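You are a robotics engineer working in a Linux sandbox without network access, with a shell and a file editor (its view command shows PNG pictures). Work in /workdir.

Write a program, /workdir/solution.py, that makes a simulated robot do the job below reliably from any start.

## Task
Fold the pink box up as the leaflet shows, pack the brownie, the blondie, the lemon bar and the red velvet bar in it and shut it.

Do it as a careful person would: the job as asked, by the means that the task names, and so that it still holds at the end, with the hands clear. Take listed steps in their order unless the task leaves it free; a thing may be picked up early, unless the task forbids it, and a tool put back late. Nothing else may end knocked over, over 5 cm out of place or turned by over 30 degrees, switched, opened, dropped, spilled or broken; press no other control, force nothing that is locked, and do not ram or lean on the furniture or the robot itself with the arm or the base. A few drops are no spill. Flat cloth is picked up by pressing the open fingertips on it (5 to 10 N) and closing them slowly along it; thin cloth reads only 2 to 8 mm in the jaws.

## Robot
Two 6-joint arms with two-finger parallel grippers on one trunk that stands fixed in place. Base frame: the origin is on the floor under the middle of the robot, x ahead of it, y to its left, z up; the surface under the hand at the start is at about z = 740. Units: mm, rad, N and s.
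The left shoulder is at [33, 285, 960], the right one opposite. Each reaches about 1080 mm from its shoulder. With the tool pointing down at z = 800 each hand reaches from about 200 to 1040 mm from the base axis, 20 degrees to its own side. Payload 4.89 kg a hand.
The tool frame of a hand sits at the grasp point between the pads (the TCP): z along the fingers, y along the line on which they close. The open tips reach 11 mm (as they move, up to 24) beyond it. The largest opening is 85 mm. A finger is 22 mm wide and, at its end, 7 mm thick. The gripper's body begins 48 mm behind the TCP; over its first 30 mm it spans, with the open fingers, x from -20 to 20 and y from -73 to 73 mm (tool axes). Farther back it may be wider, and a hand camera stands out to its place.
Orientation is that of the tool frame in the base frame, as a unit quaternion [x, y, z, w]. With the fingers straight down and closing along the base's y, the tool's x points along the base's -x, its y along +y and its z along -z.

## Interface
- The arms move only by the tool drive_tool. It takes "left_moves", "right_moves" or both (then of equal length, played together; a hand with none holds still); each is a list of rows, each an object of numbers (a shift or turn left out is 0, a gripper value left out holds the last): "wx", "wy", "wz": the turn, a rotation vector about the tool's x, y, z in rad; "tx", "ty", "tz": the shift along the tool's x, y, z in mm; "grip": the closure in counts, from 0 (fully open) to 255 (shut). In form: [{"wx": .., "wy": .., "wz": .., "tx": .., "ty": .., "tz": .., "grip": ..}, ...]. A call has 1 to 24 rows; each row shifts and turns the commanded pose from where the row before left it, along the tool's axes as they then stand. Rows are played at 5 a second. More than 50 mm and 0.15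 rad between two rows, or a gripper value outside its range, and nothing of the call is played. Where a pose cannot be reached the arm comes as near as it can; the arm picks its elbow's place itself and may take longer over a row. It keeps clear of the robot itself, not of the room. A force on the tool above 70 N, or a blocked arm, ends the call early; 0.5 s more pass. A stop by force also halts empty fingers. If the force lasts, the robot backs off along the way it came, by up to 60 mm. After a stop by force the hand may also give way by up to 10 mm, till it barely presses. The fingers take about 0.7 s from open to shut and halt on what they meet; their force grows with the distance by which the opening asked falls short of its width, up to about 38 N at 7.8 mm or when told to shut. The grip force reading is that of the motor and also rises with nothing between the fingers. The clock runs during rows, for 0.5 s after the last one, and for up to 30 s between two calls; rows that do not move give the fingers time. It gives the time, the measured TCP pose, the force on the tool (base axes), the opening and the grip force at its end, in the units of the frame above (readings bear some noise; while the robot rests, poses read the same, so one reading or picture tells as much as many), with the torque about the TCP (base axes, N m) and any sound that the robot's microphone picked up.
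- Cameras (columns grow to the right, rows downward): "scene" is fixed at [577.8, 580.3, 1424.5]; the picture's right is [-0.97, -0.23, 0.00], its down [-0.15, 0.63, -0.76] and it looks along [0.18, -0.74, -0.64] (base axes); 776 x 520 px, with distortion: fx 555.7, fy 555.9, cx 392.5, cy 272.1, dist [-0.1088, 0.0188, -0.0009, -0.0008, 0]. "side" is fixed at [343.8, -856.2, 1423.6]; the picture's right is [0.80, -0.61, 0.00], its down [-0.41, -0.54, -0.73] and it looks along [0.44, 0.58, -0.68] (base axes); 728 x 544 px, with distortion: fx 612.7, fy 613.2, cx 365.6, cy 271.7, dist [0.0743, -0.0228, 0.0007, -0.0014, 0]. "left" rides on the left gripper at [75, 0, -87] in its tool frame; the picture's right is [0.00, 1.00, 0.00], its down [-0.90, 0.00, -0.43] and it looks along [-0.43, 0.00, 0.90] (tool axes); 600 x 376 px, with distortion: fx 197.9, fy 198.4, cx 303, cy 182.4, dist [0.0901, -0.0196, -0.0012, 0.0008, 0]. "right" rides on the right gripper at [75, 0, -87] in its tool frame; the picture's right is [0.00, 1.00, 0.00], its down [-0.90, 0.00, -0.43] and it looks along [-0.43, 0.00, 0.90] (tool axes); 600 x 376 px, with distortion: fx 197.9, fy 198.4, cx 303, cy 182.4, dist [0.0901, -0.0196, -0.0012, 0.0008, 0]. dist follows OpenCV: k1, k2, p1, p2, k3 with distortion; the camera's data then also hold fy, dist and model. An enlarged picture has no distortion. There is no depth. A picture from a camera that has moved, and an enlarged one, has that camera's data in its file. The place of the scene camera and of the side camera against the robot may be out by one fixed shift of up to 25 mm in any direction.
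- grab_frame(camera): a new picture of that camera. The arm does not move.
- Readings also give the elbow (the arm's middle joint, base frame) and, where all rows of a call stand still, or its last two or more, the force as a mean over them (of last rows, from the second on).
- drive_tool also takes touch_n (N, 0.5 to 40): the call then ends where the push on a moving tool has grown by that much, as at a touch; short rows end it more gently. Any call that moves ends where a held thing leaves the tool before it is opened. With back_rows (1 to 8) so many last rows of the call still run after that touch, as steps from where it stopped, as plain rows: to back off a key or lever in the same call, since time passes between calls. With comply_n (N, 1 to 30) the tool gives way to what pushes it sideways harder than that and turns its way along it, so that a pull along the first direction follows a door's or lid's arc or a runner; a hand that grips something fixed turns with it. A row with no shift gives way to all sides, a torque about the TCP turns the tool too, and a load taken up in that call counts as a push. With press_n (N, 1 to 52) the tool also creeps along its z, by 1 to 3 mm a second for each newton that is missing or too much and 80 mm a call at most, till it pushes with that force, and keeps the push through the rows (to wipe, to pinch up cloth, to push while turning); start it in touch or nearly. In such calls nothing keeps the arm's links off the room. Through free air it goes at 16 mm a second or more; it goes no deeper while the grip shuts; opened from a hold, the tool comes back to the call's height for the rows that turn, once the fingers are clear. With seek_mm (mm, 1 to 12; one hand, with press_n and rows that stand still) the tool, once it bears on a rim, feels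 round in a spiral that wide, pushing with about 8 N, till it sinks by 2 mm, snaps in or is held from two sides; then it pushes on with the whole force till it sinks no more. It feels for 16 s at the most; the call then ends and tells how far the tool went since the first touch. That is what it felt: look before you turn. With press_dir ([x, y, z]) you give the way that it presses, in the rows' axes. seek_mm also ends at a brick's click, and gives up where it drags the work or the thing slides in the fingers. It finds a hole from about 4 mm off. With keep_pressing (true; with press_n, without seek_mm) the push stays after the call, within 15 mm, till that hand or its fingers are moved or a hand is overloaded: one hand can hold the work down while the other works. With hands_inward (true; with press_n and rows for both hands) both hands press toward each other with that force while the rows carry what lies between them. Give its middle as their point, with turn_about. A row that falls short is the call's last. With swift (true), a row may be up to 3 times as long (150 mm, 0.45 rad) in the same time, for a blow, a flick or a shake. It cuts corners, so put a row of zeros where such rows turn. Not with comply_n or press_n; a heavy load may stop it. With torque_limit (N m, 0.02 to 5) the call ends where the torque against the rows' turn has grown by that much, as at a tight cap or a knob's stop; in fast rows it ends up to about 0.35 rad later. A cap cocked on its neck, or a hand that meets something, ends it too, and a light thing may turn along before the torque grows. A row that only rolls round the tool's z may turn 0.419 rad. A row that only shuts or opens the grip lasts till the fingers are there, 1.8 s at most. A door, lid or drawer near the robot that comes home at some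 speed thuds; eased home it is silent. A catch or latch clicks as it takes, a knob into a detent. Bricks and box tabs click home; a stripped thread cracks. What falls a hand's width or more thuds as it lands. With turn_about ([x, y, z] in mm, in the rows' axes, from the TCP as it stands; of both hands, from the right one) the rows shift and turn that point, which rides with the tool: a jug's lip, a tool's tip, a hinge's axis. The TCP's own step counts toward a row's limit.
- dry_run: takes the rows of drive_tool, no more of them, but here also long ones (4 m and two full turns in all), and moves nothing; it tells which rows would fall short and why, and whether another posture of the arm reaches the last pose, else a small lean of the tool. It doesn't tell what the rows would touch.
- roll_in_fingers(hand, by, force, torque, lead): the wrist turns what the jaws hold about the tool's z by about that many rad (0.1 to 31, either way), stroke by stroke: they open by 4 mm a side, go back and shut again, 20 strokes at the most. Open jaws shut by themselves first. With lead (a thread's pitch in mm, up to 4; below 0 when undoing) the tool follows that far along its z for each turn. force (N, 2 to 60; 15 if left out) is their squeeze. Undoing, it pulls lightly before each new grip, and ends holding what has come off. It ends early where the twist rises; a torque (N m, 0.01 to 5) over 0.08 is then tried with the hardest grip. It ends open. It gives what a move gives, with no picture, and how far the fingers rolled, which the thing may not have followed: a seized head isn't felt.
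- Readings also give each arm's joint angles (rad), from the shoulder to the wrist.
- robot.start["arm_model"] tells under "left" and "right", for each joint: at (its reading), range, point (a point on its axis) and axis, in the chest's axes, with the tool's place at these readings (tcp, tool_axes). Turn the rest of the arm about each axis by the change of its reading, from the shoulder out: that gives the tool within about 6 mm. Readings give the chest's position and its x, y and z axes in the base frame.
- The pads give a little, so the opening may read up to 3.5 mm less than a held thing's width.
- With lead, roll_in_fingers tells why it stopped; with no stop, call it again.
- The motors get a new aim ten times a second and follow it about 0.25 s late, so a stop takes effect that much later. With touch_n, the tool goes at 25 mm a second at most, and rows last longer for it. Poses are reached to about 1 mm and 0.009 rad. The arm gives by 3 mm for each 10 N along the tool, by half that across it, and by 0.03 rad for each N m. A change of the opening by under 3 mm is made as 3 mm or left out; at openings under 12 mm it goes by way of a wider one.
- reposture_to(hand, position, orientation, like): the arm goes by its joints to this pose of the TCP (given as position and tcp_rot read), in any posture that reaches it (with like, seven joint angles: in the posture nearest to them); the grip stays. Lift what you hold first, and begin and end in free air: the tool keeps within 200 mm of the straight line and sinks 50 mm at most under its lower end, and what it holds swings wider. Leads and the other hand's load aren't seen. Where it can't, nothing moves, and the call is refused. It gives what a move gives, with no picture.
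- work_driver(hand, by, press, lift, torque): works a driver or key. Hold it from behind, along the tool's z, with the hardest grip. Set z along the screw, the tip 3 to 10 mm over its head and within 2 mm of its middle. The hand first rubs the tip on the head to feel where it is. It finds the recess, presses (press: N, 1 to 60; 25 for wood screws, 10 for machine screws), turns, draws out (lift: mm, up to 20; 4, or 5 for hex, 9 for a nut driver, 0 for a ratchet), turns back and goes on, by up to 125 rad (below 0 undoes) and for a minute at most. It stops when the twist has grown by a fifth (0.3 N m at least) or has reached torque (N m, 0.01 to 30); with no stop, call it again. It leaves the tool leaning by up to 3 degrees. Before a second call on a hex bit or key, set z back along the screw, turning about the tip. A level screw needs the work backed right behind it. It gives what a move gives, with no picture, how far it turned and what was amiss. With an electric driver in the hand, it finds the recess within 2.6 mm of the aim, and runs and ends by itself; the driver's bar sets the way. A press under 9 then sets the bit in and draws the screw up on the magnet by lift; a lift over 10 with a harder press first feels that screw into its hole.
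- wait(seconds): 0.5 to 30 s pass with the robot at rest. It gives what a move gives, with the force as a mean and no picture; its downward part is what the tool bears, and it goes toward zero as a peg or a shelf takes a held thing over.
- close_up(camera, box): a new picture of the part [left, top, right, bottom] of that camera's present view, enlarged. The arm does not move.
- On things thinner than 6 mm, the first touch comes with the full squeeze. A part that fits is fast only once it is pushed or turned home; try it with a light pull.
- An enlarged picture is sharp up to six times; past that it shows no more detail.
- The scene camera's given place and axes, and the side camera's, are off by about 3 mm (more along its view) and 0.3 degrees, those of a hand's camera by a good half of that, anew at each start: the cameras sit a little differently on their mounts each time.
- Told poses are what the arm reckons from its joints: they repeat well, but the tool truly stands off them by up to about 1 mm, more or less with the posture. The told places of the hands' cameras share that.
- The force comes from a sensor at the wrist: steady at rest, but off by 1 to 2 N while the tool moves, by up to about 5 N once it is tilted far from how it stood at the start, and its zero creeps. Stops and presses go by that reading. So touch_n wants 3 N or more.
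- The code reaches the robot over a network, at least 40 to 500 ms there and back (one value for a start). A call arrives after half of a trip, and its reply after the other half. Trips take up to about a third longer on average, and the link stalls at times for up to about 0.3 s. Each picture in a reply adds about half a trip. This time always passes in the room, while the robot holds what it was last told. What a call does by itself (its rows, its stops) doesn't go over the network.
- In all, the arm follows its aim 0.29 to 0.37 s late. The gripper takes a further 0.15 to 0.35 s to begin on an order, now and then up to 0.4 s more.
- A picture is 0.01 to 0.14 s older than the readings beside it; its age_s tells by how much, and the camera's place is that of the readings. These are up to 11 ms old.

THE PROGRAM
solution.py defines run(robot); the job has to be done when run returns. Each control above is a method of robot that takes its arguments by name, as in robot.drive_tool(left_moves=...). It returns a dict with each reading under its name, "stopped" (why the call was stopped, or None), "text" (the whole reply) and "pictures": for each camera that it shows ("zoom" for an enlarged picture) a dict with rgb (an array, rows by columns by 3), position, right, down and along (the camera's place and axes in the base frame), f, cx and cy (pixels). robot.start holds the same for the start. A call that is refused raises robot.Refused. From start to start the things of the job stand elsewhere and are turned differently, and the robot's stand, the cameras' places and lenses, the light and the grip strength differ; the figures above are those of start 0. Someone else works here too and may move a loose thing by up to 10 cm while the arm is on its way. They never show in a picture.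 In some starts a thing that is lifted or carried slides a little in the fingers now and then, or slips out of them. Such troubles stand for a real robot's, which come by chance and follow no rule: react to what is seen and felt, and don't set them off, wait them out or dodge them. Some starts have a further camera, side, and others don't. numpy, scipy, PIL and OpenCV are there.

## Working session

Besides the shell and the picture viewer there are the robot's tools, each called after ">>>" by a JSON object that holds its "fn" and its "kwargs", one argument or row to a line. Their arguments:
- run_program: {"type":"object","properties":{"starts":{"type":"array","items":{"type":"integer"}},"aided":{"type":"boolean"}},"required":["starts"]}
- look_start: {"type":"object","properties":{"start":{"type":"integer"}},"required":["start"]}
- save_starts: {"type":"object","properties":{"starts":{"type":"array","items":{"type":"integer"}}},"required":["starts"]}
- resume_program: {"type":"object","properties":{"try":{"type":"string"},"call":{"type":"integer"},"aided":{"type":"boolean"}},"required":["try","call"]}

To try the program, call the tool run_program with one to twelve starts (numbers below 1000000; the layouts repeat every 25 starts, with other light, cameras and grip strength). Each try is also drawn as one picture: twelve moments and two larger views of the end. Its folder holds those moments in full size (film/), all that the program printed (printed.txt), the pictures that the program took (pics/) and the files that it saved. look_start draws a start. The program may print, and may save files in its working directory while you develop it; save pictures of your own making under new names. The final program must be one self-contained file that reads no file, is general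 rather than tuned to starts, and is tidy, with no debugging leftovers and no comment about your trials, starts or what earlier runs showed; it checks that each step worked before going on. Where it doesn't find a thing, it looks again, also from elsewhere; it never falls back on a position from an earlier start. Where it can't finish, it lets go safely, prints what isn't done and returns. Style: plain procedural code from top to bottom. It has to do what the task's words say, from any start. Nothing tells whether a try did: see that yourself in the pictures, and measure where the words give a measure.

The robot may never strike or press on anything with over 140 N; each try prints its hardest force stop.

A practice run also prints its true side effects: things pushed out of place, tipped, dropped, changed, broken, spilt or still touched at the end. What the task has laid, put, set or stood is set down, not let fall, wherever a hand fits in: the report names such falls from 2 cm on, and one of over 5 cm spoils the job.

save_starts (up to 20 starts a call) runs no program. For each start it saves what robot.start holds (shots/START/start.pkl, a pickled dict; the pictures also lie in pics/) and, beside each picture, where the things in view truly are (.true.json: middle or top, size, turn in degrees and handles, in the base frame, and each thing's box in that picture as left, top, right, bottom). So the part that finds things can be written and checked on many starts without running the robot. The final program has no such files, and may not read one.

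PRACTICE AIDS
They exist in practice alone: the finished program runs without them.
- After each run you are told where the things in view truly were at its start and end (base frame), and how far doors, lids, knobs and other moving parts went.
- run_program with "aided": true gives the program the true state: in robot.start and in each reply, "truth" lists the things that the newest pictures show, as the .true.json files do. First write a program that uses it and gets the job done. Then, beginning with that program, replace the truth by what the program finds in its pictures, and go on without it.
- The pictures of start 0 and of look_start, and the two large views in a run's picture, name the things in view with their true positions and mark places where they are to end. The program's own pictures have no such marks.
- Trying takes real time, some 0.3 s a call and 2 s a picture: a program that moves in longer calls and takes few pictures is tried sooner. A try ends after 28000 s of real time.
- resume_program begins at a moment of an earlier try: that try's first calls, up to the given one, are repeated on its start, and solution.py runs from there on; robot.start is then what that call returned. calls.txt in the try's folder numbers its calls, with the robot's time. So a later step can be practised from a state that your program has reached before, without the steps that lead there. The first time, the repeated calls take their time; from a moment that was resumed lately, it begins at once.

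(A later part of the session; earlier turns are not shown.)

```bash
cd /workdir; cat src/2_see.py
```

```text
# ---------------------------------------------------------------- the blank

def mirrored(half):
    return half + [(-u, v) for u, v in reversed(half)]


def blank_panels():
    """name: (parent, a point of the crease, the way away from the crease, flat outline)."""
    panels = {
        'floor': (None, None, None, mirrored([(81.4, -86.5), (81.4, 86.5)])),
        'front wall': ('floor', (0, -86.5), (0, -1), mirrored([(82.5, -86.5), (82.5, -141)])),
        'inner wall': ('front wall', (0, -141), (0, -1), mirrored(
            [(78.9, -141), (75.9, -193.5), (64, -193.5), (61, -196.4), (29, -196.4), (26, -193.5)])),
        'back wall': ('floor', (0, 86.5), (0, 1), mirrored([(82, 86.5), (82, 137.6)])),
        'lid': ('back wall', (0, 137.6), (0, 1), mirrored([(78.1, 137.6), (78.1, 301.6)])),
        'flap': ('lid', (0, 300.7), (0, 1), mirrored([(72.3, 300.7), (60.8, 343.8)])),
    }
    for name, s in (('near', 1), ('far', -1)):
        side = [(81.4, -84.7), (132.55, -84.7), (132.55, 84.7), (81.4, 84.7)]
        wing = [(77.2, 143.2), (93.4, 150.4), (103.1, 160.8), (120.1, 190.5), (120.1, 277.7), (77.2, 294.5)]
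        panels[f'{name} side'] = ('floor', (81.4 * s, 0), (s, 0), [(u * s, v) for u, v in side])
        panels[f'{name} wing'] = ('lid', (77.2 * s, 0), (s, 0), [(u * s, v) for u, v in wing])
        for end, e, tip in (('back', 1, 141.9), ('front', -1, 143.1)):
            ear = [(85, 83.2), (130.7, 83.2), (130.7, tip - 19.4), (120.3, tip), (85, tip)]
            panels[f'{name} {end} ear'] = (f'{name} side', (0, 83.2 * e), (0, e), [(u * s, v * e) for u, v in ear])
    return panels


PANELS = blank_panels()


def panel_frames(folds):
    """For each panel, the turn and the shift that take its flat points to the folded box."""
    frames = {'floor': (np.eye(3), np.zeros(3))}
    for name, (parent, crease, away, _) in list(PANELS.items())[1:]:
        turn = turned(np.array([away[1], -away[0], 0]) * folds.get(name, 0))
        crease = np.array([*crease, CARD / 2])
        frames[name] = (frames[parent][0] @ turn, frames[parent][1] + frames[parent][0] @ (crease - turn @ crease))
    return frames


def box_faces(folds):
    return [np.array([(u, v, CARD / 2) for u, v in PANELS[name][3]]) @ turn.T + shift
            for name, (turn, shift) in panel_frames(folds).items()]


# ---------------------------------------------------------------- seeing

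# the ranges of hue, saturation and brightness, all against the table's white
PINK = ((1, 35), (0.17, 0.58), (0.15, 2))
WOOD = ((-75, -25), (0.4, 2), (0.05, 0.6))
CAKES = {
    'brownie': ((-33, -3), (0.2, 0.7), (0, 0.5)),
    'blondie': ((-71, -51), (0.3, 0.85), (0.08, 2)),
    'lemon bar': ((-100, -73), (0.35, 2), (0.25, 2)),
    'red velvet bar': ((-10, 13), (0.58, 3), (0, 0.5)),
}
SPRUNG = 50                 # about where a square fold comes back to if nothing holds it
FINGER_ROW = 215            # the hand's own open fingers come into its picture from this row on


def view_of(hand, picture):
    image = cv2.GaussianBlur(picture['rgb'].astype(np.float32), (0, 0), 0.7) + 4
    palest = image.min(axis=2)
    white = np.median(image[palest >= np.percentile(palest, 93)], axis=0)
    red, green, blue = np.moveaxis(image / white, 2, 0)
    chroma = np.log(red / green) + 1j * np.log(blue / green)
    return dict(picture, hand=hand, colour=(np.angle(chroma, deg=True), np.abs(chroma), green),
                bare=(np.abs(chroma) < 0.15) & (green > 0.42), blush=red - green,
                cold=(chroma.real < -0.4) & (green > 0.1))


def take_view(hand):
    return view_of(hand, now.robot.grab_frame(camera=hand)['pictures'][hand])


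def camera(view, mount=None):
    """The camera's place and axes, corrected for the way it sits on its mount."""
    mount = now.mount[view['hand']] if mount is None else mount
    axes = np.column_stack([view['right'], view['down'], view['along']])
    return view['position'] - TABLE + axes @ mount[:3], axes @ turned(mount[3:])


def project(view, points, mount=None):
    eye, axes = camera(view, mount)
    x, y, z = np.moveaxis((points - eye) @ axes, -1, 0)
    z = np.maximum(z, np.hypot(x, y) / 1.9 + 1e-6)
    x, y = x / z, y / z
    k1, k2, p1, p2, k3 = view['dist']
    r2 = x * x + y * y
    scale = 1 + r2 * (k1 + r2 * (k2 + r2 * k3))
    return np.stack([view['cx'] + view['f'] * (x * scale + 2 * p1 * x * y + p2 * (r2 + 2 * x * x)),
                     view['cy'] + view['fy'] * (y * scale + 2 * p2 * x * y + p1 * (r2 + 2 * y * y))], axis=-1)


def sample(layer, pixels):
    pixels = pixels.astype(np.float32)
    return cv2.remap(layer.astype(np.float32), pixels[..., 0], pixels[..., 1], cv2.INTER_LINEAR)


def coloured(view, shade):
    return np.all([(low < layer) & (layer < high) for layer, (low, high) in zip(view['colour'], shade)], axis=0)


def grid_around(middle, half, cell, z=0):
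    """Points of a level plane, with x along the rows and y along the columns."""
    x, y = (middle[i] + cell * np.arange(-int(half[i] / cell), int(half[i] / cell) + 1) for i in (0, 1))
    return np.stack(np.meshgrid(x, y, [z], indexing='ij'), axis=-1)[:, :, 0]


def painted(polygons, grid):
    cell = grid[1, 0, 0] - grid[0, 0, 0]
    mask = np.zeros(grid.shape[:2], np.uint8)
    for polygon in polygons:
        corners = (polygon[:, :2] - grid[0, 0, :2])[:, ::-1] / cell
        cv2.fillPoly(mask, [np.round(corners * 16).astype(np.int32)], 1, shift=4)
    return mask


def silhouette(view, faces, place, grid):
    """What a thing hides of the grid's plane from this camera."""
    eye, _ = camera(view)
    rays = [placed(face, place) - eye for face in faces]
    return painted([eye + ray * (grid[0, 0, 2] - eye[2]) / np.minimum(ray[:, 2:], -20) for ray in rays], grid)


def match(views, evidence, faces, grid, middle, yaws):
    """The place [x, y, yaw] at which the thing's silhouettes cover most evidence, and their share of it."""
    cell = grid[1, 0, 0] - grid[0, 0, 0]
    best = (-np.inf, None, None)
    for yaw in yaws:
        masks = [silhouette(view, faces, [*middle[:2], yaw], grid).astype(np.float32) for view in views]
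        score = sum(fftconvolve(layer, mask[::-1, ::-1], 'same') for layer, mask in zip(evidence, masks))
        peak = np.argwhere(score > score.max() - 0.002 * abs(score.max()) - 1e-3)
        if score.max() > best[0]:
            shift = (peak.mean(axis=0) - np.array(score.shape) // 2) * cell
            best = (score.max(), np.array([*(middle[:2] + shift), yaw]), sum(mask.sum() for mask in masks))
    return best[1], best[0] / best[2]


def box_evidence(views, grid):
    """1 where a view shows card, -1 where it shows the bare table or the room's floor."""
    layers = [1.0 * coloured(view, PINK) - view['bare'] - coloured(view, WOOD) for view in views]
    return [sample(layer, project(view, grid)) for view, layer in zip(views, layers)]


def outline_points():
    """Points along the panels' flat outlines, each with a neighbour just inside the card."""
    points = {}
    for name, (*_, outline) in PANELS.items():
        corners = np.array(outline, float)
        ends = np.roll(corners, -1, axis=0)
        winding = np.sign(np.sum(corners[:, 0] * ends[:, 1] - corners[:, 1] * ends[:, 0]))
        points[name] = []
        for a, b in zip(corners, ends):
            length = np.hypot(*(b - a))
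            along = np.array([*(b - a), 0]) / length
            for s in np.arange(3, length - 3, 5):
                point = np.array([*a, CARD / 2]) + s * along
                points[name].append([point, point + along, point + winding * np.cross([0, 0, 1], along)])
    return {name: np.array(found) for name, found in points.items()}


OUTLINE = outline_points()


def outline_seen(view, place, folds, mount=None):
    """The outline points, on the face of the card that is turned to the camera."""
    eye, _ = camera(view, mount)
    points = []
    for name, (turn, shift) in panel_frames(folds).items():
        part, normal = placed(OUTLINE[name] @ turn.T + shift, place), spin(place[2]) @ turn[:, 2]
        points.append(part + normal * CARD / 2 * np.tanh((eye - part[0, 0]) @ normal / 10))
    return np.concatenate(points)


def edges_found(view, place, folds, mount, search):
    """Outline points that show against the table: their numbers, pixels and normals in the picture."""
    pixels = project(view, outline_seen(view, place, folds, mount), mount)
    along = pixels[:, 1] - pixels[:, 0]
    normal = along[:, ::-1] * [1, -1] / (np.linalg.norm(along, axis=1, keepdims=True) + 1e-9)
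    normal *= np.sign(((pixels[:, 0] - pixels[:, 2]) * normal).sum(axis=1, keepdims=True))
    mask = np.zeros(view['bare'].shape, np.uint8)
    for face in box_faces(folds):
        ring = np.linspace(face, np.roll(face, -1, axis=0), 6, endpoint=False, axis=1).reshape(-1, 3)
        cv2.fillPoly(mask, [np.round(project(view, placed(ring, place), mount) * 16).astype(np.int32)], 1, shift=4)
    steps = np.arange(-search - 0.5, search + 0.6, 0.25)
    fall = -np.gradient(sample(view['blush'], pixels[:, :1] + steps[:, None] * normal[:, None]), axis=1)
    weight = np.maximum(fall - 0.5 * fall.max(axis=1, keepdims=True), 0) + 1e-9
    found = pixels[:, 0] + normal * (weight @ steps / weight.sum(axis=1))[:, None]
    good = ((sample(mask, (pixels[:, 0] + 3 * normal)[:, None]) < 0.1)
            & (sample(coloured(view, PINK), (found - 2.5 * normal)[:, None]) > 0.5)
            & (sample(view['bare'], (found + 2.5 * normal)[:, None]) > 0.5))[:, 0]
    return np.flatnonzero(good), found[good], normal[good]


def fit_box(views, loose=(), calibrate=None):
    """Fit the box's place, the loose folds and one camera's mount to the edges in the views."""
    first = np.array([*now.box, *(now.folds[name] for name in loose), *([0] * 6 if calibrate else [])], float)
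    spread = np.array([50, 50, 50] + [5] * len(loose) + ([2, 2, 2, 0.2, 0.2, 0.2] if calibrate else []))

    def model(values, view):
        folds = {**now.folds, **dict(zip(loose, values[3:]))}
        return values[:3], folds, values[-6:] if view['hand'] == calibrate else None

    def misfit(values):
        gaps = []
        for view, (index, found, normal) in zip(views, edges):
            place, folds, mount = model(values, view)
            pixels = project(view, outline_seen(view, place, folds, mount)[index, 0], mount)
            gaps.append(((pixels - found) * normal).sum(axis=1))
        return np.concatenate(gaps + [(values - first) / spread / 2])

    values = first
    for search in (6, 4, 2, 2):
        edges = [edges_found(view, *model(values, view), search) for view in views]
        fit = least_squares(misfit, values, bounds=(first - 3 * spread, first + 3 * spread),
                            loss='cauchy', f_scale=search / 4, max_nfev=8, x_scale='jac')
        values = fit.x
    close = np.abs(fit.fun[:-len(values)]) < 1
    if close.sum() < 40 or (calibrate and close.mean() < 0.6):
        return False
    now.box, now.folds, _ = model(values, views[0])
    if calibrate:
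        now.mount[calibrate] = values[-6:]
    return True


def box_guesses(views, loose, span):
    """Rough places of the box, with the loose folds as they were left and as they would spring back."""
    grid = grid_around(now.box, (480, 640), 4)
    evidence = box_evidence(views, grid)
    yaws = now.box[2] + np.arange(-span, span + 1, 3)
    sprung = {**now.folds, **dict.fromkeys(loose, SPRUNG)}
    guesses = []
    for folds in (now.folds, sprung) if loose else (now.folds,):
        place, share = match(views, evidence, box_faces(folds), grid, now.box, yaws)
        moved = np.hypot(*(place - now.box)[:2]) > 14 or abs(place[2] - now.box[2]) > 5
        if share > 0.2:
            guesses.append((place if moved else now.box, folds))
    return guesses


def find_box(views, loose=(), span=30):
    """Find the box within span degrees of its last heading, and the angles of the loose folds."""
    guesses = box_guesses(views, loose, span)
    if not guesses:
        return False
    grid = grid_around(placed([0, 70, 0], guesses[0][0]), (300, 420), 2)
    evidence = box_evidence(views, grid)

    def cover(place, folds, layers=evidence):
        faces = box_faces(folds)
        return sum((silhouette(view, faces, place, grid) * layer).sum() for view, layer in zip(views, layers))

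    def refolded(place, folds):
        for name in loose:
            folds = max(({**folds, name: angle} for angle in range(0, 97, 4)),
                        key=lambda tried: cover(place, tried) - 0.3 * abs(tried[name] - now.folds[name]))
        return place, folds

    for _ in range(2):
        now.box, now.folds = max((refolded(*guess) for guess in guesses), key=lambda guess: cover(*guess))
        if not fit_box(views, loose):
            return False
        guesses = [(now.box, now.folds)]
    return cover(now.box, now.folds) > 0.8 * cover(now.box, now.folds, np.abs(evidence))


def cake_faces(z):
    """The part of a cake that shows above its paper case."""
    rim = np.array([(s * a, s * b) for s in (1, -1) for a, b in ((22, -18), (22, 18), (18, 22), (-18, 22))])
    top, low = (np.column_stack([rim, np.full(len(rim), z + level)]) for level in (25, 15))
    return [top] + [np.array([top[i - 1], top[i], low[i], low[i - 1]]) for i in range(len(rim))]


def cake_evidence(name, view, grid):
    """1 where the view shows the cake's colour, -1 where it does not, and 0 where it cannot tell."""
    foreign = cv2.dilate(cv2.medianBlur(view['cold'].astype(np.uint8), 3), np.ones((21, 21)))
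    layer = 2.0 * (coloured(view, CAKES[name]) & (foreign == 0)) - 1
    layer[FINGER_ROW:] = 0
    return sample(cv2.GaussianBlur(layer, (0, 0), 1), project(view, grid))


def spot_cake(name, views):
    """Roughly where a cake is on the table or in the box, or None. Shaded walls look like red velvet."""
    grid = grid_around((now.edge + 260, 0), (260, 480), 2, z=22)
    walls = box_faces(now.folds)[1:]
    layers = [np.maximum(cake_evidence(name, view, grid), 0) * (1 - silhouette(view, walls, now.box, grid))
              for view in views]
    score = np.max([cv2.blur(layer, (21, 21)) - 0.7 * cv2.blur(layer, (45, 45)) for layer in layers], axis=0)
    peak = np.unravel_index(cv2.blur(score, (7, 7)).argmax(), score.shape)
    return np.array([*grid[peak][:2], 0]) if score[peak] > 0.35 else None


def measure_cake(name, view, near, z=0):
    """The place of a cake whose foot is at height z within some 3 cm of near, or None."""
    place, share = near, 0
    for half, cell, yaws in ((75, 1.5, np.arange(-45, 45, 6)), (50, 0.5, np.arange(-6, 6.1, 1))):
        grid = grid_around(place, (half, half), cell, z + 22)
        place, share = match([view], [cake_evidence(name, view, grid)], cake_faces(z), grid, place, place[2] + yaws)
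    return place if share > 0.25 else None


def find_edge(views):
    """The x of the table's near edge."""
    grid = grid_around((650, -100), (250, 400), 1)
    bare = np.max([sample(view['bare'], project(view, grid)) for view in views], axis=0).mean(axis=1)
    rise = np.convolve(bare, [1] * 6 + [-1] * 6, 'same')[10:-10]
    return grid[10 + rise.argmax(), 0, 0] - 0.5
```

```bash
cd /workdir; cat src/3_look.py; cat dev/vz.py; cat dev/wrap.py
```

```text
# ---------------------------------------------------------------- looking around

def survey(hands, again=0):
    """Views of the near and of the far part of the table; from other places when it looks again."""
    views, y = [], (130, 20, 240)[again % 3]
    for x, lean in ((720, 0), (850, 20)):
        poses = {hand: np.array([x, y if hand == 'left' else y - 390, 230, 180, lean, 0]) for hand in hands}
        move({hand: over_to(hand, pose, 100) for hand, pose in poses.items()}, jaws=dict.fromkeys(hands, 85), free=True)
        views += [take_view(hand) for hand in hands]
    return views


def look(*loose):
    """Both hands look down on the box, to renew its place and the angles of the loose folds."""
    v = 150 if 'lid' in loose else 200 if now.folds['back wall'] else 70
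    for u, z in ((-40, 210), (10, 250), (-80, 270)):
        poses = {'left': in_reach('left', at(u, v - 270, z - 60)), 'right': in_reach('right', at(u, v, z))}
        move({hand: [height(now.pose[hand], max(now.pose[hand][2], 100)), pose] for hand, pose in poses.items()},
             jaws=dict.fromkeys(HANDS, 0), free=True)
        if find_box([take_view(hand) for hand in HANDS], loose):
            return
    raise Failed('the box is not seen as it should be')


def calibrate(hand, v):
    """Find how a hand's camera sits on its mount, from three views of the flat blank."""
    for _ in range(3):
        views = []
        for heading, z in ((250, 160), (180, 210), (110, 160)):
            pose = in_reach(hand, at(0, v, z, heading - now.box[2], point=(75, 0, 0)))
            move({hand: pose}, jaws={hand: 0}, free=True)
            views.append(take_view(hand))
        if find_box(views[1:2]) and fit_box(views, calibrate=hand):
            return
    raise Failed(f'the {hand} camera does not show the blank well')


# ---------------------------------------------------------------- the cakes

CAKE_GRIP = 42.7            # enough to carry a cake, too little to dent it
SLOTS = ((-43, -17, 0), (-17, 45, -90), (43, 19, 0), (17, -41, -90))    # u, v and the hand's turn


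def cake_grasp(name):
    """The most upright pose of the left hand on a cake, with the most room for its fingers."""
    place = now.cakes[name]
    way = outward('left', place)
    bearing = np.degrees(np.arctan2(way[1], way[0]))
    others = [[*now.cakes[other][:2], 32] for other in now.cakes if other != name]
    walls = [[*placed([u, v, 0], now.box)[:2], 0] for s in range(-80, 81, 10)
             for u, v in ((s, -80), (s, 84), (-80, s), (80, s))]
    obstacles = np.array(others + walls)
    choices = []
    for heading in nearest_angle(place[2] + np.arange(0, 360, 90), bearing + 188):
        if abs(heading - bearing - 188) > 170:      # the wrist does not turn that far
            continue
        fingers = placed([[0, 36, 0], [0, -36, 0]], [*place[:2], heading])[:, None, :2]
        room = (np.linalg.norm(fingers - obstacles[:, :2], axis=2) - obstacles[:, 2]).min()
        axes = spin(heading)[:2, :2]
        signs = np.sign(way @ axes)
        most = 48 if signs[0] > 0 else 38           # less with the camera under the hand
        for lean in [(a, 0) for a in range(0, most, 2)] + [(most, b) for b in range(0, 15, 2)]:
            pose = np.array([*place[:2], 18.5, heading, *axes @ (signs * lean)])
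            pose[:3] -= tool_axes(pose) @ (tips(CAKE_GRIP) - [0, 0, 6.5])
            if spare_reach('left', pose) >= 0:
                choices.append((lean[0] + 5 * lean[1] + abs(heading - 135) / 100 - 2 * min(room, 16), pose))
                break
    if not choices:
        raise Failed(f'the {name} is out of reach')
    return min(choices, key=lambda choice: choice[0])[1]


def find_cakes(names, views):
    for name in names:
        place = spot_cake(name, views)
        if place is not None:
            now.cakes[name] = place


def hover_over_cake(name):
    """Bring the open left hand over a cake that it sees there, and return the pose to grasp it."""
    surveys = 0
    for _ in range(8):
        if name in now.cakes:
            z = CARD if in_the_box(now.cakes[name], 80) else 0
            grasp = cake_grasp(name)
            move({'left': over_to('left', height(grasp, 75), 85) + [height(grasp, 75)]}, jaws={'left': 85}, free=True)
            place = measure_cake(name, take_view('left'), now.cakes.pop(name), z)
            if place is not None:
                now.cakes[name] = place
                change = cake_grasp(name) - grasp
                if np.abs(change[:3]).max() < 8 and np.abs(change[3:]).max() < 10:
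                    return grasp + change + [0, 0, z, 0, 0, 0]
                continue
        find_cakes([name], survey(['left'], surveys))
        surveys += 1
    raise Failed(f'the {name} is not found')


def in_the_box(place, half):
    return np.abs(in_box_frame([*place[:2], 0])).max() < half


def holding_cake():
    """The light grip on a cake reads little more than noise, so a low reading is taken again."""
    for _ in range(8):
        if now.reading['left_grip_force'] > 0.25:
            return True
        now.reading = now.robot.wait(seconds=0.5)
    return False


def stands_at(name, place, foot, within):
    seen = measure_cake(name, take_view('left'), place, foot)
    now.cakes[name] = place if seen is None else seen
    return seen is not None and np.hypot(*(seen - place)[:2]) < within


def carry_cake(name, grasp, goal, floor):
    """Take a cake to goal = [x, y, heading] and set it down; tell whether it stands there."""
    start = now.cakes[name]
    foot = CARD if in_the_box(start, 80) else 0
    move({'left': height(grasp, 42)}, jaws={'left': 62}, rest=1)
    if not stands_at(name, start, foot, 5):
        return False
    move({'left': grasp}, step=20)
    set_jaws('left', CAKE_GRIP)
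    del now.cakes[name]
    turn = spin(goal[2] - grasp[3])
    offset = turn @ (grasp[:3] - [*start[:2], foot])
    rest = np.array([*(offset + [*goal[:2], floor]), goal[2], *turn[:2, :2] @ grasp[4:]])
    way = np.linspace(grasp, rest, 3 + int(np.hypot(*(rest - grasp)[:2]) / 30))
    way[:, 2] = [offset[2] + (70 if (floor or foot) and in_the_box(pose, 150) else 42) for pose in way]
    for path, below in ((way[:1], grasp), (way[1:], rest)):
        now.set_down = below
        move({'left': path}, step=35, free=True)
        if not holding_cake():
            now.set_down = None
            return False
    move({'left': [height(rest, rest[2] + 10), rest]}, step=15)
    set_jaws('left', 52, rest=2)
    now.set_down = None
    move({'left': height(rest, 85)}, step=25, free=True)
    return stands_at(name, goal, floor, 8)


def distance_from(polygons, grid):
    return cv2.distanceTransform(1 - painted(polygons, grid), cv2.DIST_L2, 5) * (grid[1, 0, 0] - grid[0, 0, 0])


def put_aside(name, polygons):
    """Move a cake to a bare spot within easy reach and off the polygons."""
    views = survey(['left'])
    find_cakes([name], views)
    grid = grid_around((now.edge + 200, 100), (260, 280), 4)
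    bare = np.max([sample(view['bare'], project(view, grid)) for view in views], axis=0) > 0.5
    bare |= grid[..., 0] < now.edge + 8
    room = 4 * cv2.distanceTransform(cv2.medianBlur(bare.astype(np.uint8), 3), cv2.DIST_L2, 5)
    grasp = hover_over_cake(name)
    way = outward('left', grasp)
    span = np.linalg.norm(grid[..., :2] - (grasp[:2] - way), axis=2)
    free = ((room > 48) & (distance_from(polygons, grid) > 50) & (span < REACH - 15)
            & (grid[..., 0] > now.edge + 45) & (grid[..., 1] < 320))
    if not free.any():
        raise Failed(f'there is no room to put the {name} aside')
    cost = np.linalg.norm(grid[..., :2] - grasp[:2], axis=2) - 8 * np.minimum(room, 66)
    spot = grid[np.unravel_index(np.where(free, cost, np.inf).argmin(), cost.shape)]
    swing = outward('left', spot)
    heading = grasp[3] + np.degrees(np.arctan2(swing[1], swing[0]) - np.arctan2(way[1], way[0]))
    carry_cake(name, grasp, np.array([*spot[:2], heading]), 0)


def room_around(place, front):
    return placed([(u, v, 0) for u, v in mirrored([(170, -front), (170, 360)])], place)


def clear_cakes(polygons):
    """Put aside the cakes that stand on or by the polygons."""
    for _ in range(10):
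        for again in range(3):
            if len(now.cakes) < len(CAKES):
                find_cakes(set(CAKES) - set(now.cakes), survey(['left'], again))
        in_the_way = [name for name, place in now.cakes.items()
                      if painted(polygons, grid_around(place, (30, 30), 2)).any()]
        if not in_the_way:
            return
        put_aside(max(in_the_way, key=lambda name: now.cakes[name][1]), polygons)
    raise Failed('cakes are still in the way')


def pack(name, slot):
    park_right()
    for _ in range(6):
        grasp = hover_over_cake(name)
        if np.hypot(*grasp[4:]) > 0:
            put_aside(name, [room_around(now.box, 110)])
        elif carry_cake(name, grasp, np.array([*placed([*slot[:2], 0], now.box)[:2], now.box[2] + slot[2]]), CARD):
            return
    raise Failed(f'the {name} is not in its place')


import sys, pickle, glob, time
exec(''.join(open(f).read() for f in sorted(glob.glob('/workdir/src/*.py'))))
np.set_printoptions(precision=1,suppress=True,linewidth=200)
import json
def pic(f):
    j={k:(np.array(v) if isinstance(v,list) else v) for k,v in json.load(open(f[:-3]+'json')).items()}; j['rgb']=cv2.imread(f)[:,:,::-1].copy(); j['file']=f; j['hand']=f.split('_')[-1][:-4]; return j
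def pics(run,start): return [pic(f) for f in sorted(glob.glob(f'/workdir/runs/{run:03d}_start{start}/pics/*t.png'))]
def load(run,start):
    P={(p['hand'],int(p['rgb'].sum())):p for p in pics(run,start)}; L=pickle.load(open(f'/workdir/runs/{run:03d}_start{start}/looks.pkl','rb'))
    for r in L: r['views']=[P[v] for v in r['views']]
    return L
def setup(r):
    now.mount=dict(r['mount'])
    if 'box' in r: now.box=r['box'].copy(); now.folds=dict(r['folds'])
    if 'edge' in r: now.edge=r['edge']
    return [view_of(v['hand'],v) for v in r['views']]
def tplace(r):
    b=r['truth']['pink box']; return np.array([*b['centre'][:2],b['yaw']%360])
def tile(ims,n,f='/workdir/pics/m.png'):
    ims=list(ims)
    while len(ims)%n: ims.append(ims[0]*0)
    cv2.imwrite(f,np.vstack([np.hstack(ims[i:i+n]) for i in range(0,len(ims),n)])[:,:,::-1])
def clouds(D,cols,f='/workdir/pics/m.png'):
    R=[(-.2,1.6),(-1.7,.4),(-3.2,.3)]; ims=[]
    for i,j in ((0,1),(0,2),(1,2)):
        im=np.full((480,480,3),255,np.uint8); X=lambda a,k:np.clip((np.asarray(a)-R[k][0])/(R[k][1]-R[k][0])*479,0,479).astype(int)
        for t in np.arange(-3.2,1.7,.2):
            if R[i][0]<t<R[i][1]: im[:,X(t,i)]=215; cv2.putText(im,f'{t:.1f}',(int(X(t,i))-10,475),0,.33,(0,0,0))
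            if R[j][0]<t<R[j][1]: im[479-X(t,j)]=215; cv2.putText(im,f'{t:.1f}',(0,479-int(X(t,j))),0,.33,(0,0,0))
        for k,col in cols.items():
            if k in D: a=np.concatenate(D[k]); a=a[np.random.permutation(len(a))[:4000]]; im[479-X(a[:,j],j),X(a[:,i],i)]=col
        ims.append(im)
    tile(ims,3,f)
COLS={'pink':(255,0,255),'floor':(0,160,0),'brownie':(90,40,0),'blondie':(255,130,0),'lemon bar':(170,170,0),'red velvet bar':(255,0,0),'other':(0,0,255)}


# ================= dev wrapper =================
import pickle, time, sys
np.set_printoptions(precision=1, suppress=True, linewidth=200)
RESUME = None
PROBE = ()
CHEAT = False
D = SimpleNamespace(n=0, truth={}, log={}, looks=[], fresh={})
TN = {'far side': 'left side', 'near side': 'right side', 'far back ear': 'left back ear', 'far front ear': 'left front ear', 'near back ear': 'right back ear', 'near front ear': 'right front ear', 'far wing': 'left lid wing', 'near wing': 'right lid wing', 'flap': 'lid flap'}
SH = {'left side': 'far', 'right side': 'near', 'left back ear': 'eFB', 'left front ear': 'eFF', 'right back ear': 'eNB', 'right front ear': 'eNF', 'front wall': 'h1', 'wall top': 'h2', 'inner wall': 'h3', 'back wall': 'back', 'lid': 'lid', 'left lid wing': 'wF', 'right lid wing': 'wN', 'lid flap': 'flap'}
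class Spy:
    def __init__(s, robot): s.r = robot; s.start = robot.start; s.Refused = robot.Refused
    def __getattr__(s, name):
        def f(**kw):
            r = getattr(s.r, name)(**kw); D.n += 1
            for t in r.get('truth') or []: D.truth[t['name']] = {k: t[k] for k in ('centre', 'yaw', 'tilt', 'now') if k in t}; D.fresh[t['name']] = D.n
            ex = [l for l in r['text'].split('\n') if not l.startswith(('left_', 'right_', 'chest', 'time')) and 'joints allow' not in l and 'stops so far' not in l]
            if name == 'drive_tool':
                fr = sys._getframe(2); who = f'{fr.f_code.co_name}:{fr.f_lineno}'
                if who.startswith(('set_jaws', 'let_go', 'move', 'lift')): fr = fr.f_back; who += f'<{fr.f_code.co_name}:{fr.f_lineno}'
                s2 = ''
                for h in HANDS:
                    if h + '_moves' in kw and hasattr(now, 'box'):
                        old = now.reading; now.reading = r; s2 += f" {h[0]}{felt(h)} F{(spin(now.box[2]).T @ r[h + '_ft_force']).round().astype(int)} w{r[h + '_width']}/{r[h + '_grip_force']}"; now.reading = old
                open('trace.txt', 'a').write(f"{D.n} t{r['time']:.0f} {who}{s2} {' '.join(ex)}\n")
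                if PROBE and any(k in who for k in PROBE):
                    self_ = Spy.__getattr__(s, 'grab_frame'); self_(camera=[h for h in HANDS if h + '_moves' in kw][0]); open('trace.txt', 'a').write('      ' + angles() + ' tilt' + str(D.truth['pink box'].get('tilt')) + '\n')
                for l in ex:
                    if 'left the tool' not in l and 'as was asked' not in l: print(f'  [{D.n}] {who}', l[:130])
            return r
        return f
def true_place():
    b = D.truth['pink box']; return np.array([*b['centre'][:2], b['yaw'] % 360])
def true_fold(name):
    g = lambda n: D.truth.get('pink box ' + n, {}).get('now', 0)
    return g('wall top') + g('inner wall') if name == 'inner wall' else g(TN.get(name, name))
def angles():
    return ' '.join(f"{s}={D.truth['pink box ' + n]['now']:.0f}" for n, s in SH.items() if 'pink box ' + n in D.truth and abs(D.truth['pink box ' + n]['now'] - getattr(D, 'last' + s, 0)) > 2.5 and not setattr(D, 'last' + s, D.truth['pink box ' + n]['now']))
def slim(v): return (v['hand'], int(v['rgb'].sum()))
_find_box = find_box
def find_box(views, loose=(), span=30):
    rec = dict(kind='box', n=D.n, views=[slim(v) for v in views], loose=loose, span=span, box=now.box.copy(), folds=dict(now.folds), mount=dict(now.mount))
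    ok = _find_box(views, loose, span)
    if D.truth:
        rec['truth'] = dict(D.truth); e = now.box - true_place()
        msg = f"<{D.n}> {'' if ok else 'FAIL '}e{e} " + ' '.join(f'{n}:{now.folds[n]:.0f}' for n in loose) + ' | ' + angles()
        open('trace.txt', 'a').write(msg + '\n')
        if not ok or (np.abs(e).max() > 2.5 and len(views) > 1) or any(abs(now.folds[n] - true_fold(n)) > 9 for n in loose): print(msg)
        if CHEAT and (not ok or np.abs(e).max() > 2.5): now.box = true_place()
        if CHEAT:
            for n in loose: now.folds[n] = true_fold(n)
            ok = True
    else:
        msg = f"<{D.n}> {'' if ok else 'FAIL '}{now.box} " + ' '.join(f'{n}:{now.folds[n]:.0f}' for n in loose); open('trace.txt', 'a').write(msg + '\n')
        if not ok: print(msg)
    D.looks.append(rec)
    return ok
_fit_box = fit_box
def fit_box(views, loose=(), calibrate=None):
    if calibrate: D.looks.append(dict(kind='cal', n=D.n, views=[slim(v) for v in views], box=now.box.copy(), folds=dict(now.folds), mount=dict(now.mount), truth=dict(D.truth), hand=calibrate))
    ok = _fit_box(views, loose, calibrate)
    if calibrate: open('trace.txt', 'a').write(f"cal {calibrate} {ok} {now.mount[calibrate].round(2).tolist()} {now.box - true_place() if D.truth else ''}\n")
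    return ok
_measure_cake = measure_cake
def measure_cake(name, view, near, z=0):
    p = _measure_cake(name, view, near, z)
    D.looks.append(dict(kind='cake', n=D.n, name=name, views=[slim(view)], near=near, z=z, mount=dict(now.mount), truth=dict(D.truth)))
    if name in D.truth:
        t = D.truth[name]; tp = np.array([*t['centre'][:2], t['yaw']])
        e = None if p is None else np.array([*(p - tp)[:2], nearest_angle(p[2] - tp[2], 0, 90)])
        msg = f"<{D.n}> {name} z{z:.0f} true {t['centre']} {t['tilt'] or ''} e{e}"
        open('trace.txt', 'a').write(msg + '\n')
        if e is None or np.abs(e).max() > 3: print(msg)
        if CHEAT and (e is None or np.abs(e).max() > 3) and np.hypot(*(tp - near)[:2]) < 40 and abs(t['centre'][2] - 753 - z) < 15: p = tp
    elif p is None: print(f'<{D.n}> {name} z{z:.0f} none')
    return p
_spot_cake = spot_cake
def spot_cake(name, views):
    p = _spot_cake(name, views)
    D.looks.append(dict(kind='spot', box=now.box.copy(), folds=dict(now.folds), n=D.n, name=name, views=[slim(v) for v in views], edge=now.edge, mount=dict(now.mount), truth=dict(D.truth)))
    if name in D.truth:
        tp = np.array([*D.truth[name]['centre'][:2], 0]); bad = p is None or np.hypot(*(p - tp)[:2]) > 15
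        if bad: print(f'<{D.n}> spot {name} {p} true {tp}')
        if bad and CHEAT: p = tp
    return p
_put_aside = put_aside
def put_aside(name, polygons):
    a = now.cakes.get(name); _put_aside(name, polygons); print(f'<{D.n}> aside {name} {a} -> {now.cakes.get(name)}')
def checkpoint(k):
    D.log[D.n] = pickle.dumps((k, {a: b for a, b in vars(now).items() if a not in ('robot', 'reading')}, D.n, D.truth, {h: now.robot.start['arm_model'][h] for h in HANDS})).hex()
_withdraw = withdraw
def withdraw():
    m = f'<{D.n}> WITHDRAW {sys.exc_info()[1]}'; print(m[:200]); open('trace.txt', 'a').write(m + '\n'); _withdraw()
_run, _prepare, _carry_out = run, prepare, carry_out
def run(robot):
    global prepare, carry_out
    spy = Spy(robot); first = 0
    if RESUME:
        first, state, D.n, D.truth, am = pickle.loads(bytes.fromhex(RESUME[min(RESUME, key=lambda t: abs(t - robot.start['time']))])); spy.start = dict(robot.start, arm_model=am)
        def prepare(r): _prepare(r); vars(now).update(state)
    order = iter(range(first, 99)); names = [st[0] for st in STEPS]
    def carry_out(*how):
        k = next(order); checkpoint(k); open('trace.txt', 'a').write(f'== {k} {names[k]}\n'); print(f"={k}@{D.n}", end=' '); _carry_out(*how)
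    STEPS[:] = STEPS[first:LAST]
    try: _run(spy)
    finally:
        pickle.dump(D.log, open('state.pkl', 'wb')); print('end', D.n, now.reading['time'], angles())
        pickle.dump(D.looks, open('looks.pkl', 'wb'))
LAST = 99
```

```bash
cd /workdir; cat src/4_fold.py
```

```text
# ---------------------------------------------------------------- folding

EDGE_PUSH = 20              # N, for enough friction to lift a panel by its cut edge


def work_places():
    """Where the walls are folded, with their near ends over the table's edge, and where the lid is done."""
    x = now.edge + 55
    first = np.array([x, max(-200, -250 + 1.55 * (x - 675)), 180])
    dx, dy = outward('left', (now.edge + 107, 0))
    return first, np.array([now.edge + 90, max(-92, 45 - dy - np.sqrt((REACH - 15) ** 2 - dx ** 2)), 180])


def slide_blank(goal):
    """Pinch the bridge between the floor's two slots, and slide the blank to the goal."""
    def pinch(place, z, width=53):
        return at(0, -80.5, z, -90, (0, -40), tips(width) - [HALF_FINGER, 0, 0], place)

    for _ in range(6):
        start = now.box
        move({'right': over_to('right', pinch(start, 60), 90) + [pinch(start, 60)]}, jaws={'right': 62}, free=True)
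        if not find_box([take_view('right')]):
            look()
        if np.abs(now.box - goal).max() < 5 and abs(now.box[2] - goal[2]) < 2:
            return
        if np.abs(now.box - start).max() > 8:
            clear_for_slide(goal)
            continue
        start = now.box
        move({'right': pinch(start, 7, 62)})
        move({'right': pinch(start, -4, 62)}, step=2, touch_n=3)
        z = felt('right', tips(62) - [HALF_FINGER, 0, 0])[2]
        move({'right': pinch(start, z - 0.5)}, jaws={'right': 46}, rest=4)
        if opening('right') > 49:
            move({'right': [pinch(place, z + 0.3) for place in np.linspace(start, goal, 9)]}, step=20, swing=4)
            now.box = goal
        set_jaws('right', 60, rest=2)
    raise Failed('the blank does not slide to its place')


def clear_for_slide(goal):
    swept = [placed(face, place) for place in np.linspace(now.box, goal, 12) for face in box_faces({})]
    first, second = work_places()
    clear_cakes(swept + [room_around(first, 230), room_around(second, 130)])


def grip_wall(u, v):
    above = at(u, v, 80, 90 if u else 0)
    move({'left': over_to('left', above, 80) + [above]}, jaws={'left': 30}, free=True)
    move({'left': height(above, 25)}, step=20)
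    set_jaws('left', 0)
    if not 1.5 < opening('left') < 14:
        raise Failed('the wall is not between the fingers')


def release_wall():
    set_jaws('left', 30, rest=2)
    let_go('left', 80)


def bring_to(goal):
    """Move the box to the goal, unless it is about there, by what there is to take hold of."""
    for _ in range(4):
        if np.all(np.abs(now.box - goal) < (9, 25, 6)):
            return
        if now.folds['near side'] < 60:
            clear_for_slide(goal)
            slide_blank(goal)
        else:
            u, v = (0, -83) if now.folds['front wall'] > 80 else (82, 30)
            park_right()
            grip_wall(u, v)
            move({'left': [at(u, v, 25.5, 90 if u else 0, place=place) for place in np.linspace(now.box, goal, 5)]},
                 step=20, swing=4)
            now.box = goal
            release_wall()
        look()
    raise Failed('the box does not come to its place')


def park_right():
    move({'right': over_to('right', at(0, 360, 230), 120)})


def pin_path(spot):
    """The way on which the left hand brings a spot of the card down to the table: the lid is in the air."""
    u, v = spot
    angles = np.linspace(now.folds['back wall'] + 15, 20, 4) if v > 86.5 else []
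    return [at(u, 86.5 + (v - 86.5) * cos(a), (v - 86.5) * sin(a), 90, (0, 40), (HALF_FINGER, 0, 0)) for a in angles]


def crease(name, spot, length, along, turn, over, dwell):
    """Raise a flat panel by its cut edge, and bend it on to the angle over, as it springs back.

    The left hand pins the card at the spot. along gives the right hand's two places along the
    crease: for the first lift, and for the rest.
    """
    _, point, away, _ = PANELS[name]
    away = np.array(away)
    side = (-HALF_FINGER * round(away @ [cos(turn), sin(turn)]), 0, 0)

    def finger(out, z, c=along[1]):
        return at(*(away * (away @ point + out) + np.abs(away[::-1]) * c), z, turn, point=side)

    def lift(radius, z, start, end, c):
        move({'right': [finger(radius * cos(a), z + length * (sin(a) - sin(start)), c)
                        for a in np.linspace(start, end, 9)]})

    def bend(angle, radius=length - 9):
        return finger(radius * cos(angle) + 1.5 * sin(angle), 1.5 + radius * sin(angle) - 1.5 * cos(angle))

    def push():
        return placed([*away, 0], [0, 0, now.box[2]]) @ now.reading['right_ft_force']

    down = pin_path(spot)
    beside = finger(length + 8, 18, along[0])
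    if down:
        park_right()
        move({'left': over_to('left', down[0], 150) + down[:1]}, jaws={'left': 0})
        move({'left': down[1:]}, step=15)
    else:
        move({'right': over_to('right', beside, 90)}, jaws={'right': 0})
    hold_down('left', *spot, 45, 90, (0, 40), clear=35 if down else 80)
    move({'right': over_to('right', beside, 90) + [beside]}, jaws={'right': 0}, free=True)
    unloaded = push()
    overhangs = finger(length, 0)[0] < now.edge - HALF_FINGER - 12
    move({'right': [height(beside, z) for z in ((3, -12) if overhangs else (7, 3, 0, -2))]}, rest=2)
    z, radius = felt('right')[2] - 2, length - 1.5
    for _ in range(6):
        move({'right': [finger(radius + 2, z, along[0]), finger(radius, z, along[0])]}, rest=2)
        missing = EDGE_PUSH - (push() - unloaded)
        radius -= min(missing / 6, 2.5)
        if missing < 8:
            break
    lift(radius, z, 0, 48 if overhangs else 42, along[0])
    if not overhangs:
        move({'right': finger(length + 10, 36, along[0])}, free=True)
        move({'right': [finger(length + 8, 10), finger(length + 3, 2)]}, step=25)
        lift(radius + 1, 2, 12, 52, along[1])
    steps = [angle for angle in (110, 130, 145, 160) if angle < over - 5]
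    move({'right': [finger(18, length / 1.85), finger(2, length / 1.65), *map(bend, steps), bend(over, length - 7)]},
         step=20, rest=dwell)
    move({'right': [*map(bend, steps[::-1] + [90]), finger(20, length), finger(30, 75)]}, step=25, free=True)
    if down:
        park_right()
        move({'left': down[::-1]}, step=15)
    let_go('left', 160 if down else 90)


def swing_ear(hand, s, e, start, end, inset=83, dwell=0):
    """Sweep a fingertip round the crease of the ear at side s and end e of the floor."""
    def finger(angle, z=22):
        u, v = inset - 41 * sin(angle) + 12 * cos(angle), 83.2 + 41 * cos(angle) + 10 * sin(angle)
        return in_reach(hand, at(s * u, e * v, z))

    move({hand: over_to(hand, finger(start), 75) + [finger(start, 62)]}, jaws={hand: 0}, free=True)
    move({hand: [finger(angle) for angle in [*np.arange(start, end, 19), end]]}, rest=dwell)
    move({hand: [finger(end - back) for back in (25, 50, 80, 100)] + [finger(end - 100, 80)]})


def fold_side(name, spot, along):
    now.folds.update({f'{name} back ear': -35, f'{name} front ear': -35})
    crease(f'{name} side', spot, 52, along, 0, 170, 10)


def fold_ears(end):
    holder, worker, e = ('left', 'right', 1) if end == 'back' else ('right', 'left', -1)
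    hold_down(holder, 0, -112 * e, 25)
    for name, s in ((f'far {end} ear', -1), (f'near {end} ear', 1)):
        if now.folds[name] < 40:
            swing_ear(worker, s, e, -62, 160)
            now.folds[name] = 78
    let_go(holder)


def raise_wall(name, hand, u, v):
    """Swing a wall up with a fingertip under the point u, v of the card's rim, over the table's edge."""
    holder, lean = ('right', -10) if hand == 'left' else ('left', 26)
    radius = abs(v) - 86.5

    def under(angle, out=0, up=0):
        along = 92.5 + radius * cos(angle) + 1.4 * sin(angle)
        return at(u - 11 + out, np.sign(v) * along, radius * sin(angle) - 15 + up, 0, (-36, 0), (-HALF_FINGER, 0, 0))

    hold_down(holder, 0, 5, 45, 90, (0, lean))
    above = at(u + 40, v, 130)
    move({hand: over_to(hand, above, 130) + [under(0, 22, 50), under(0, 22, -3)]}, jaws={hand: 0}, free=True)
    move({hand: [under(0, 0, -3), *map(under, np.linspace(0, 89, 12))]}, step=20, rest=3)
    move({hand: [*map(under, (75, 60, 40, 20)), under(20, 25), height(above, 200)]}, free=True)
    let_go(holder, 110)
    now.folds[name] = 46 if name == 'front wall' else 30


def crease_wall_top():
    """Two creases lie 7 mm apart at the wall's top. Clamp the outer one flat, and bend the inner one."""
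    def grasp(wall, bend, beyond=4):
        return at(0, -86.5 - 51 * cos(wall) - beyond * cos(wall + bend),
                  1.4 + 51 * sin(wall) + beyond * sin(wall + bend), 0, (0, 90 - wall - bend))

    move({'left': over_to('left', grasp(46, 0, 80), 130) + [grasp(46, 0, 80)]}, jaws={'left': 50}, free=True)
    move({'left': grasp(46, 0)}, step=20)
    set_jaws('left', 0)
    if not 1.5 < opening('left') < 6:
        raise Failed('the inner wall is not between the fingers')
    move({'left': [grasp(*angles) for angles in np.linspace((46, 0), (3, 109), 11)]}, swing=6, rest=5)
    move({'left': [grasp(*angles) for angles in np.linspace((3, 109), (45, 50), 5)]})
    set_jaws('left', 44, rest=2)
    move({'left': grasp(45, 50, 80)}, step=25)


def square_sides():
    """Folding the ears leaves the sides leaning out, which lifts the ears into the inner wall's way."""
    for s in (1, -1):
        def finger(u, z=42):
            return in_reach('left', at(s * u, -45, z, point=(-s * HALF_FINGER, 0, 0)))

        move({'left': over_to('left', finger(105), 110) + [finger(105)]}, jaws={'left': 0}, free=True)
        move({'left': [finger(80.5), finger(100), finger(100, 110)]}, step=10)


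def roll_inner_wall():
    """The lower finger stands the wall up, and the upper one rolls the inner wall over it.

    Then both walls are squeezed together, the tabs rocked into the slots, and the top pressed home.
    """
    def lower(v, z, lean=0, width=44):
        return at(0, v, z, 0, (0, lean), tips(width) + [0, width / 2, 0])

    def astride(v, z, lean=0):
        return at(0, v, z, 0, (0, lean))

    move({'left': over_to('left', lower(-195, 41, 50), 130) + [lower(-195, 41, 50)]}, jaws={'left': 44}, free=True)
    move({'left': lower(-88.5, 41, 50)}, step=15, rest=1)
    move({'left': [lower(-88.5, 41, lean) for lean in range(45, 0, -5)]}, swing=5)
    move({'left': [lower(-88.5, 34), lower(-88, 25)]}, step=4, rest=2)
    for width, z in ((34, 20), (24, 17)):
        move({'left': lower(-88, z, 0, width)}, jaws={'left': width}, rest=3)
    move({'left': astride(-76, 10)}, step=5)
    move({'left': astride(-80, 7)}, jaws={'left': 0}, rest=5)
    for rise, rock in ((12, 4), (14, 6), (16, 8), (16, 10)):
        move({'left': astride(-81, rise)}, step=1.5)
        move({'left': astride(-82, 6)}, step=1.5)
        for lean in (8, -rock, 0):
            move({'left': astride(-82, 8, lean)}, swing=3)
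        if now.clicks or opening('left') > 40:      # home, or jammed on the ears
            break
    set_jaws('left', 30)
    move({'left': astride(-83, 80)}, free=True)
    if now.clicks:
        move({'left': astride(-82, 62)}, jaws={'left': 0}, rest=2)
        move({'left': astride(-82, 35)}, step=3, touch_n=25)
        move({'left': astride(-82, 80)}, free=True)


def lock_front_wall():
    hold_down('right', 0, 55, 45, 90, (0, -10))
    if now.folds['inner wall'] < 20:
        crease_wall_top()
        now.folds['inner wall'] = 52
    square_sides()
    now.folds.update({'near side': 88, 'far side': 88, 'inner wall': 100})
    if now.folds['front wall'] < 80:
        now.clicks = 0
    roll_inner_wall()
    let_go('right')
    if not now.clicks:
        raise Failed('the tabs do not lock')
    now.folds.update({'front wall': 90, 'inner wall': 178, 'near side': 90, 'far side': 90,
                      'near front ear': 90, 'far front ear': 90})


def on_lid(back, lid, along, off):
    """v and z of a point that lies along the lid from its crease, and off its inner face."""
    return (86.5 + 51.1 * cos(back) + along * cos(back + lid) - off * sin(back + lid),
            1.4 + 51.1 * sin(back) + along * sin(back + lid) + off * cos(back + lid))


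def behind(v, z, lean=45):
    """The right fingertips, pointing at the box from behind."""
    return at(0, v, z, 90, (0, -lean), (-HALF_FINGER, 0, 0))


def behind_lid(angle):
    return behind(*on_lid(89, angle, 50, -1.5), np.interp(angle, [20, 70], [45, 25]))


def push_lid_up():
    """From under the lid's far end, push the back wall upright, then slide down to the lid's crease."""
    move({'right': [behind(370, 220), behind(360, 50)]}, jaws={'right': 0}, free=True)
    move({'right': [behind(260, 40)] + [behind(86.5 + 175 * cos(a), 175 * sin(a)) for a in range(17, 90, 8)]}, step=30)
    move({'right': behind_lid(0)}, step=30, rest=3)


def raise_back_wall():
    """The back ears have to stand square first, or they jam the wall."""
    grip_wall(0, -83)
    for s in (-1, 1):
        swing_ear('right', s, 1, 50, 168, inset=78.6, dwell=10)
    move({'right': at(60, 150, 110)})
    release_wall()
    now.folds.update({'near back ear': 92, 'far back ear': 92})
    raise_wall('back wall', 'right', 120, 245)


def shut():
    def top(slope, along=62):
        return behind(*on_lid(89.5, 90.5 - slope, along, -1.5), 25)

    def front(v, z, lean=30):
        return at(0, v, z, -90, (0, lean), (-HALF_FINGER, 0, 0))

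    def on_flap(slope, hang):
        v, z = on_lid(89.5, 90.5 - slope, 163, 0)
        return front(v - 30 * cos(hang) - 1.4 * sin(hang), z - 30 * sin(hang) + 1.4 * cos(hang))

    move({'left': over_to('left', front(-110, 35, 20), 100) + [front(-110, 35, 20)]}, jaws={'left': 0}, free=True)
    move({'left': front(-90, 35, 20)})
    move({'right': height(now.pose['right'], 240)})
    push_lid_up()
    move({'right': [behind_lid(angle) for angle in (15, 30, 45, 52)] + [top(36)]}, step=20)
    move({'left': [front(-125, 50), front(-130, 120)], 'right': [top(30), top(22)]}, step=20, rest=1)
    move({'left': [on_flap(22, angle) for angle in (10, 35, 50, 65, 78, 92)]}, step=10, rest=1)
    move({'left': on_flap(17, 92), 'right': top(17)}, step=4)
    move({'left': front(-73, 69), 'right': top(10)}, step=3)
    move({'left': [front(-110, 75), front(-130, 100)]})
    move({'right': [top(8, 80), top(6, 110)]}, step=15)
    move({'right': top(3.5, 110)}, step=3, rest=5)
    move({'right': height(now.pose['right'], 240)}, step=25, free=True)
    now.folds.update({'back wall': 89, 'lid': 91, 'flap': 88})


# ---------------------------------------------------------------- the job

SEARCH_MIDDLE = np.array([780.0, -150, 180])    # the search covers the table round this place


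def begin():
    for again in range(3):
        views = survey(HANDS, again)
        now.edge, now.box = find_edge(views), SEARCH_MIDDLE
        if find_box(views, span=90):
            find_cakes(CAKES, views)
            return
    raise Failed('the blank is not found')


def place_blank():
    goal, _ = work_places()
    clear_for_slide(goal)
    move({'left': over_to('left', np.array([650, 280, 200, 180, 0, 0]), 100)})
    calibrate('right', 0)
    slide_blank(goal)
    move({'right': [height(now.pose['right'], 150), at(0, 280, 200)]})
    move({'left': height(now.pose['left'], 200)})
    calibrate('left', -70)
    look()


def prepare(robot):
    now.robot, now.reading = robot, robot.start
    now.pose = {hand: np.array([0, 0, 0, 180, 0, 0]) for hand in HANDS}
    now.pose = {hand: measured(hand) for hand in HANDS}
    now.mount = {hand: np.zeros(6) for hand in HANDS}
    now.box, now.folds = SEARCH_MIDDLE, dict.fromkeys(PANELS, 0)
    now.cakes, now.clicks, now.set_down = {}, 0, None


def withdraw():
    """Set down a cake that is still held, let go, and take both hands clear of the box."""
    if now.set_down is not None:
        move({'left': over_to('left', now.set_down, 0) + [now.set_down]}, step=20, touch_n=4)
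        now.set_down = None
    for hand in HANDS:
        if opening(hand) > 1:
            set_jaws(hand, opening(hand) + 10)
        back = now.pose[hand] - [*30 * tool_axes(now.pose[hand])[:, 2], 0, 0, 0]
        if back[2] < 240:
            move({hand: [back, height(back, 240)]}, step=20, free=True)


def carry_out(work, arguments, place, angles):
    """Do a step with the box at its work place, until the folds are seen to stay at these angles or more."""
    for _ in range(4):
        try:
            if place is not None:
                bring_to(work_places()[place])
            work(*arguments)
            trouble = None
        except (Failed, now.robot.Refused) as failure:
            trouble = failure
            withdraw()
        if trouble or angles:
            look(*angles)
        low = [name for name, least in angles.items() if now.folds[name] < least]
        if not trouble and not low:
            return
    raise Failed(trouble or f'the {low[0]} does not stay folded')


STEPS = [
    ('find the things', begin, (), None, {}),
    ('bring the blank to the edge of the table', place_blank, (), None, {}),
    ('fold the near side up', fold_side, ('near', (-35, 0), (25, 35)), 0, {'near side': 70}),
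    ('fold the far side up', fold_side, ('far', (20, -15), (5, 50)), 0, {'far side': 70}),
    *((f'fold the {end} ears in', fold_ears, (end,), 0,
       {'near side': 50, 'far side': 50, f'far {end} ear': 40, f'near {end} ear': 40}) for end in ('back', 'front')),
    ('raise the front wall', raise_wall, ('front wall', 'left', 82.5, -128.5), 0, {'front wall': 25}),
    ('roll the inner wall over and lock it', lock_front_wall, (), None, {'front wall': 80}),
    ('raise the back wall', raise_back_wall, (), 1, {'back wall': 18}),
    ('fold the near wing', crease, ('near wing', (-20, 205), 43.5, (245, 255), 0, 178, 10), 1,
     {'back wall': 0, 'near wing': 80}),
    ('fold the far wing', crease, ('far wing', (10, 205), 43.5, (235, 265), 0, 178, 10), 1,
     {'back wall': 0, 'far wing': 80}),
    ('fold the flap', crease, ('flap', (10, 205), 43.3, (0, 0), 90, 115, 4), 1, {'back wall': 0, 'flap': 40}),
    *((f'pack the {name}', pack, (name, slot), 1, {}) for name, slot in zip(CAKES, SLOTS)),
    ('shut the lid', shut, (), None, {'lid': 82, 'back wall': 75, 'flap': 0}),
]


def run(robot):
    prepare(robot)
    for number, (_, *how) in enumerate(STEPS):
        try:
            carry_out(*how)
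        except (Failed, robot.Refused) as reason:
            print(f'Stopped, as {reason}. Not done:', '; '.join(step[0] for step in STEPS[number:]))
            return
    print('The box is folded, packed and shut.')
```

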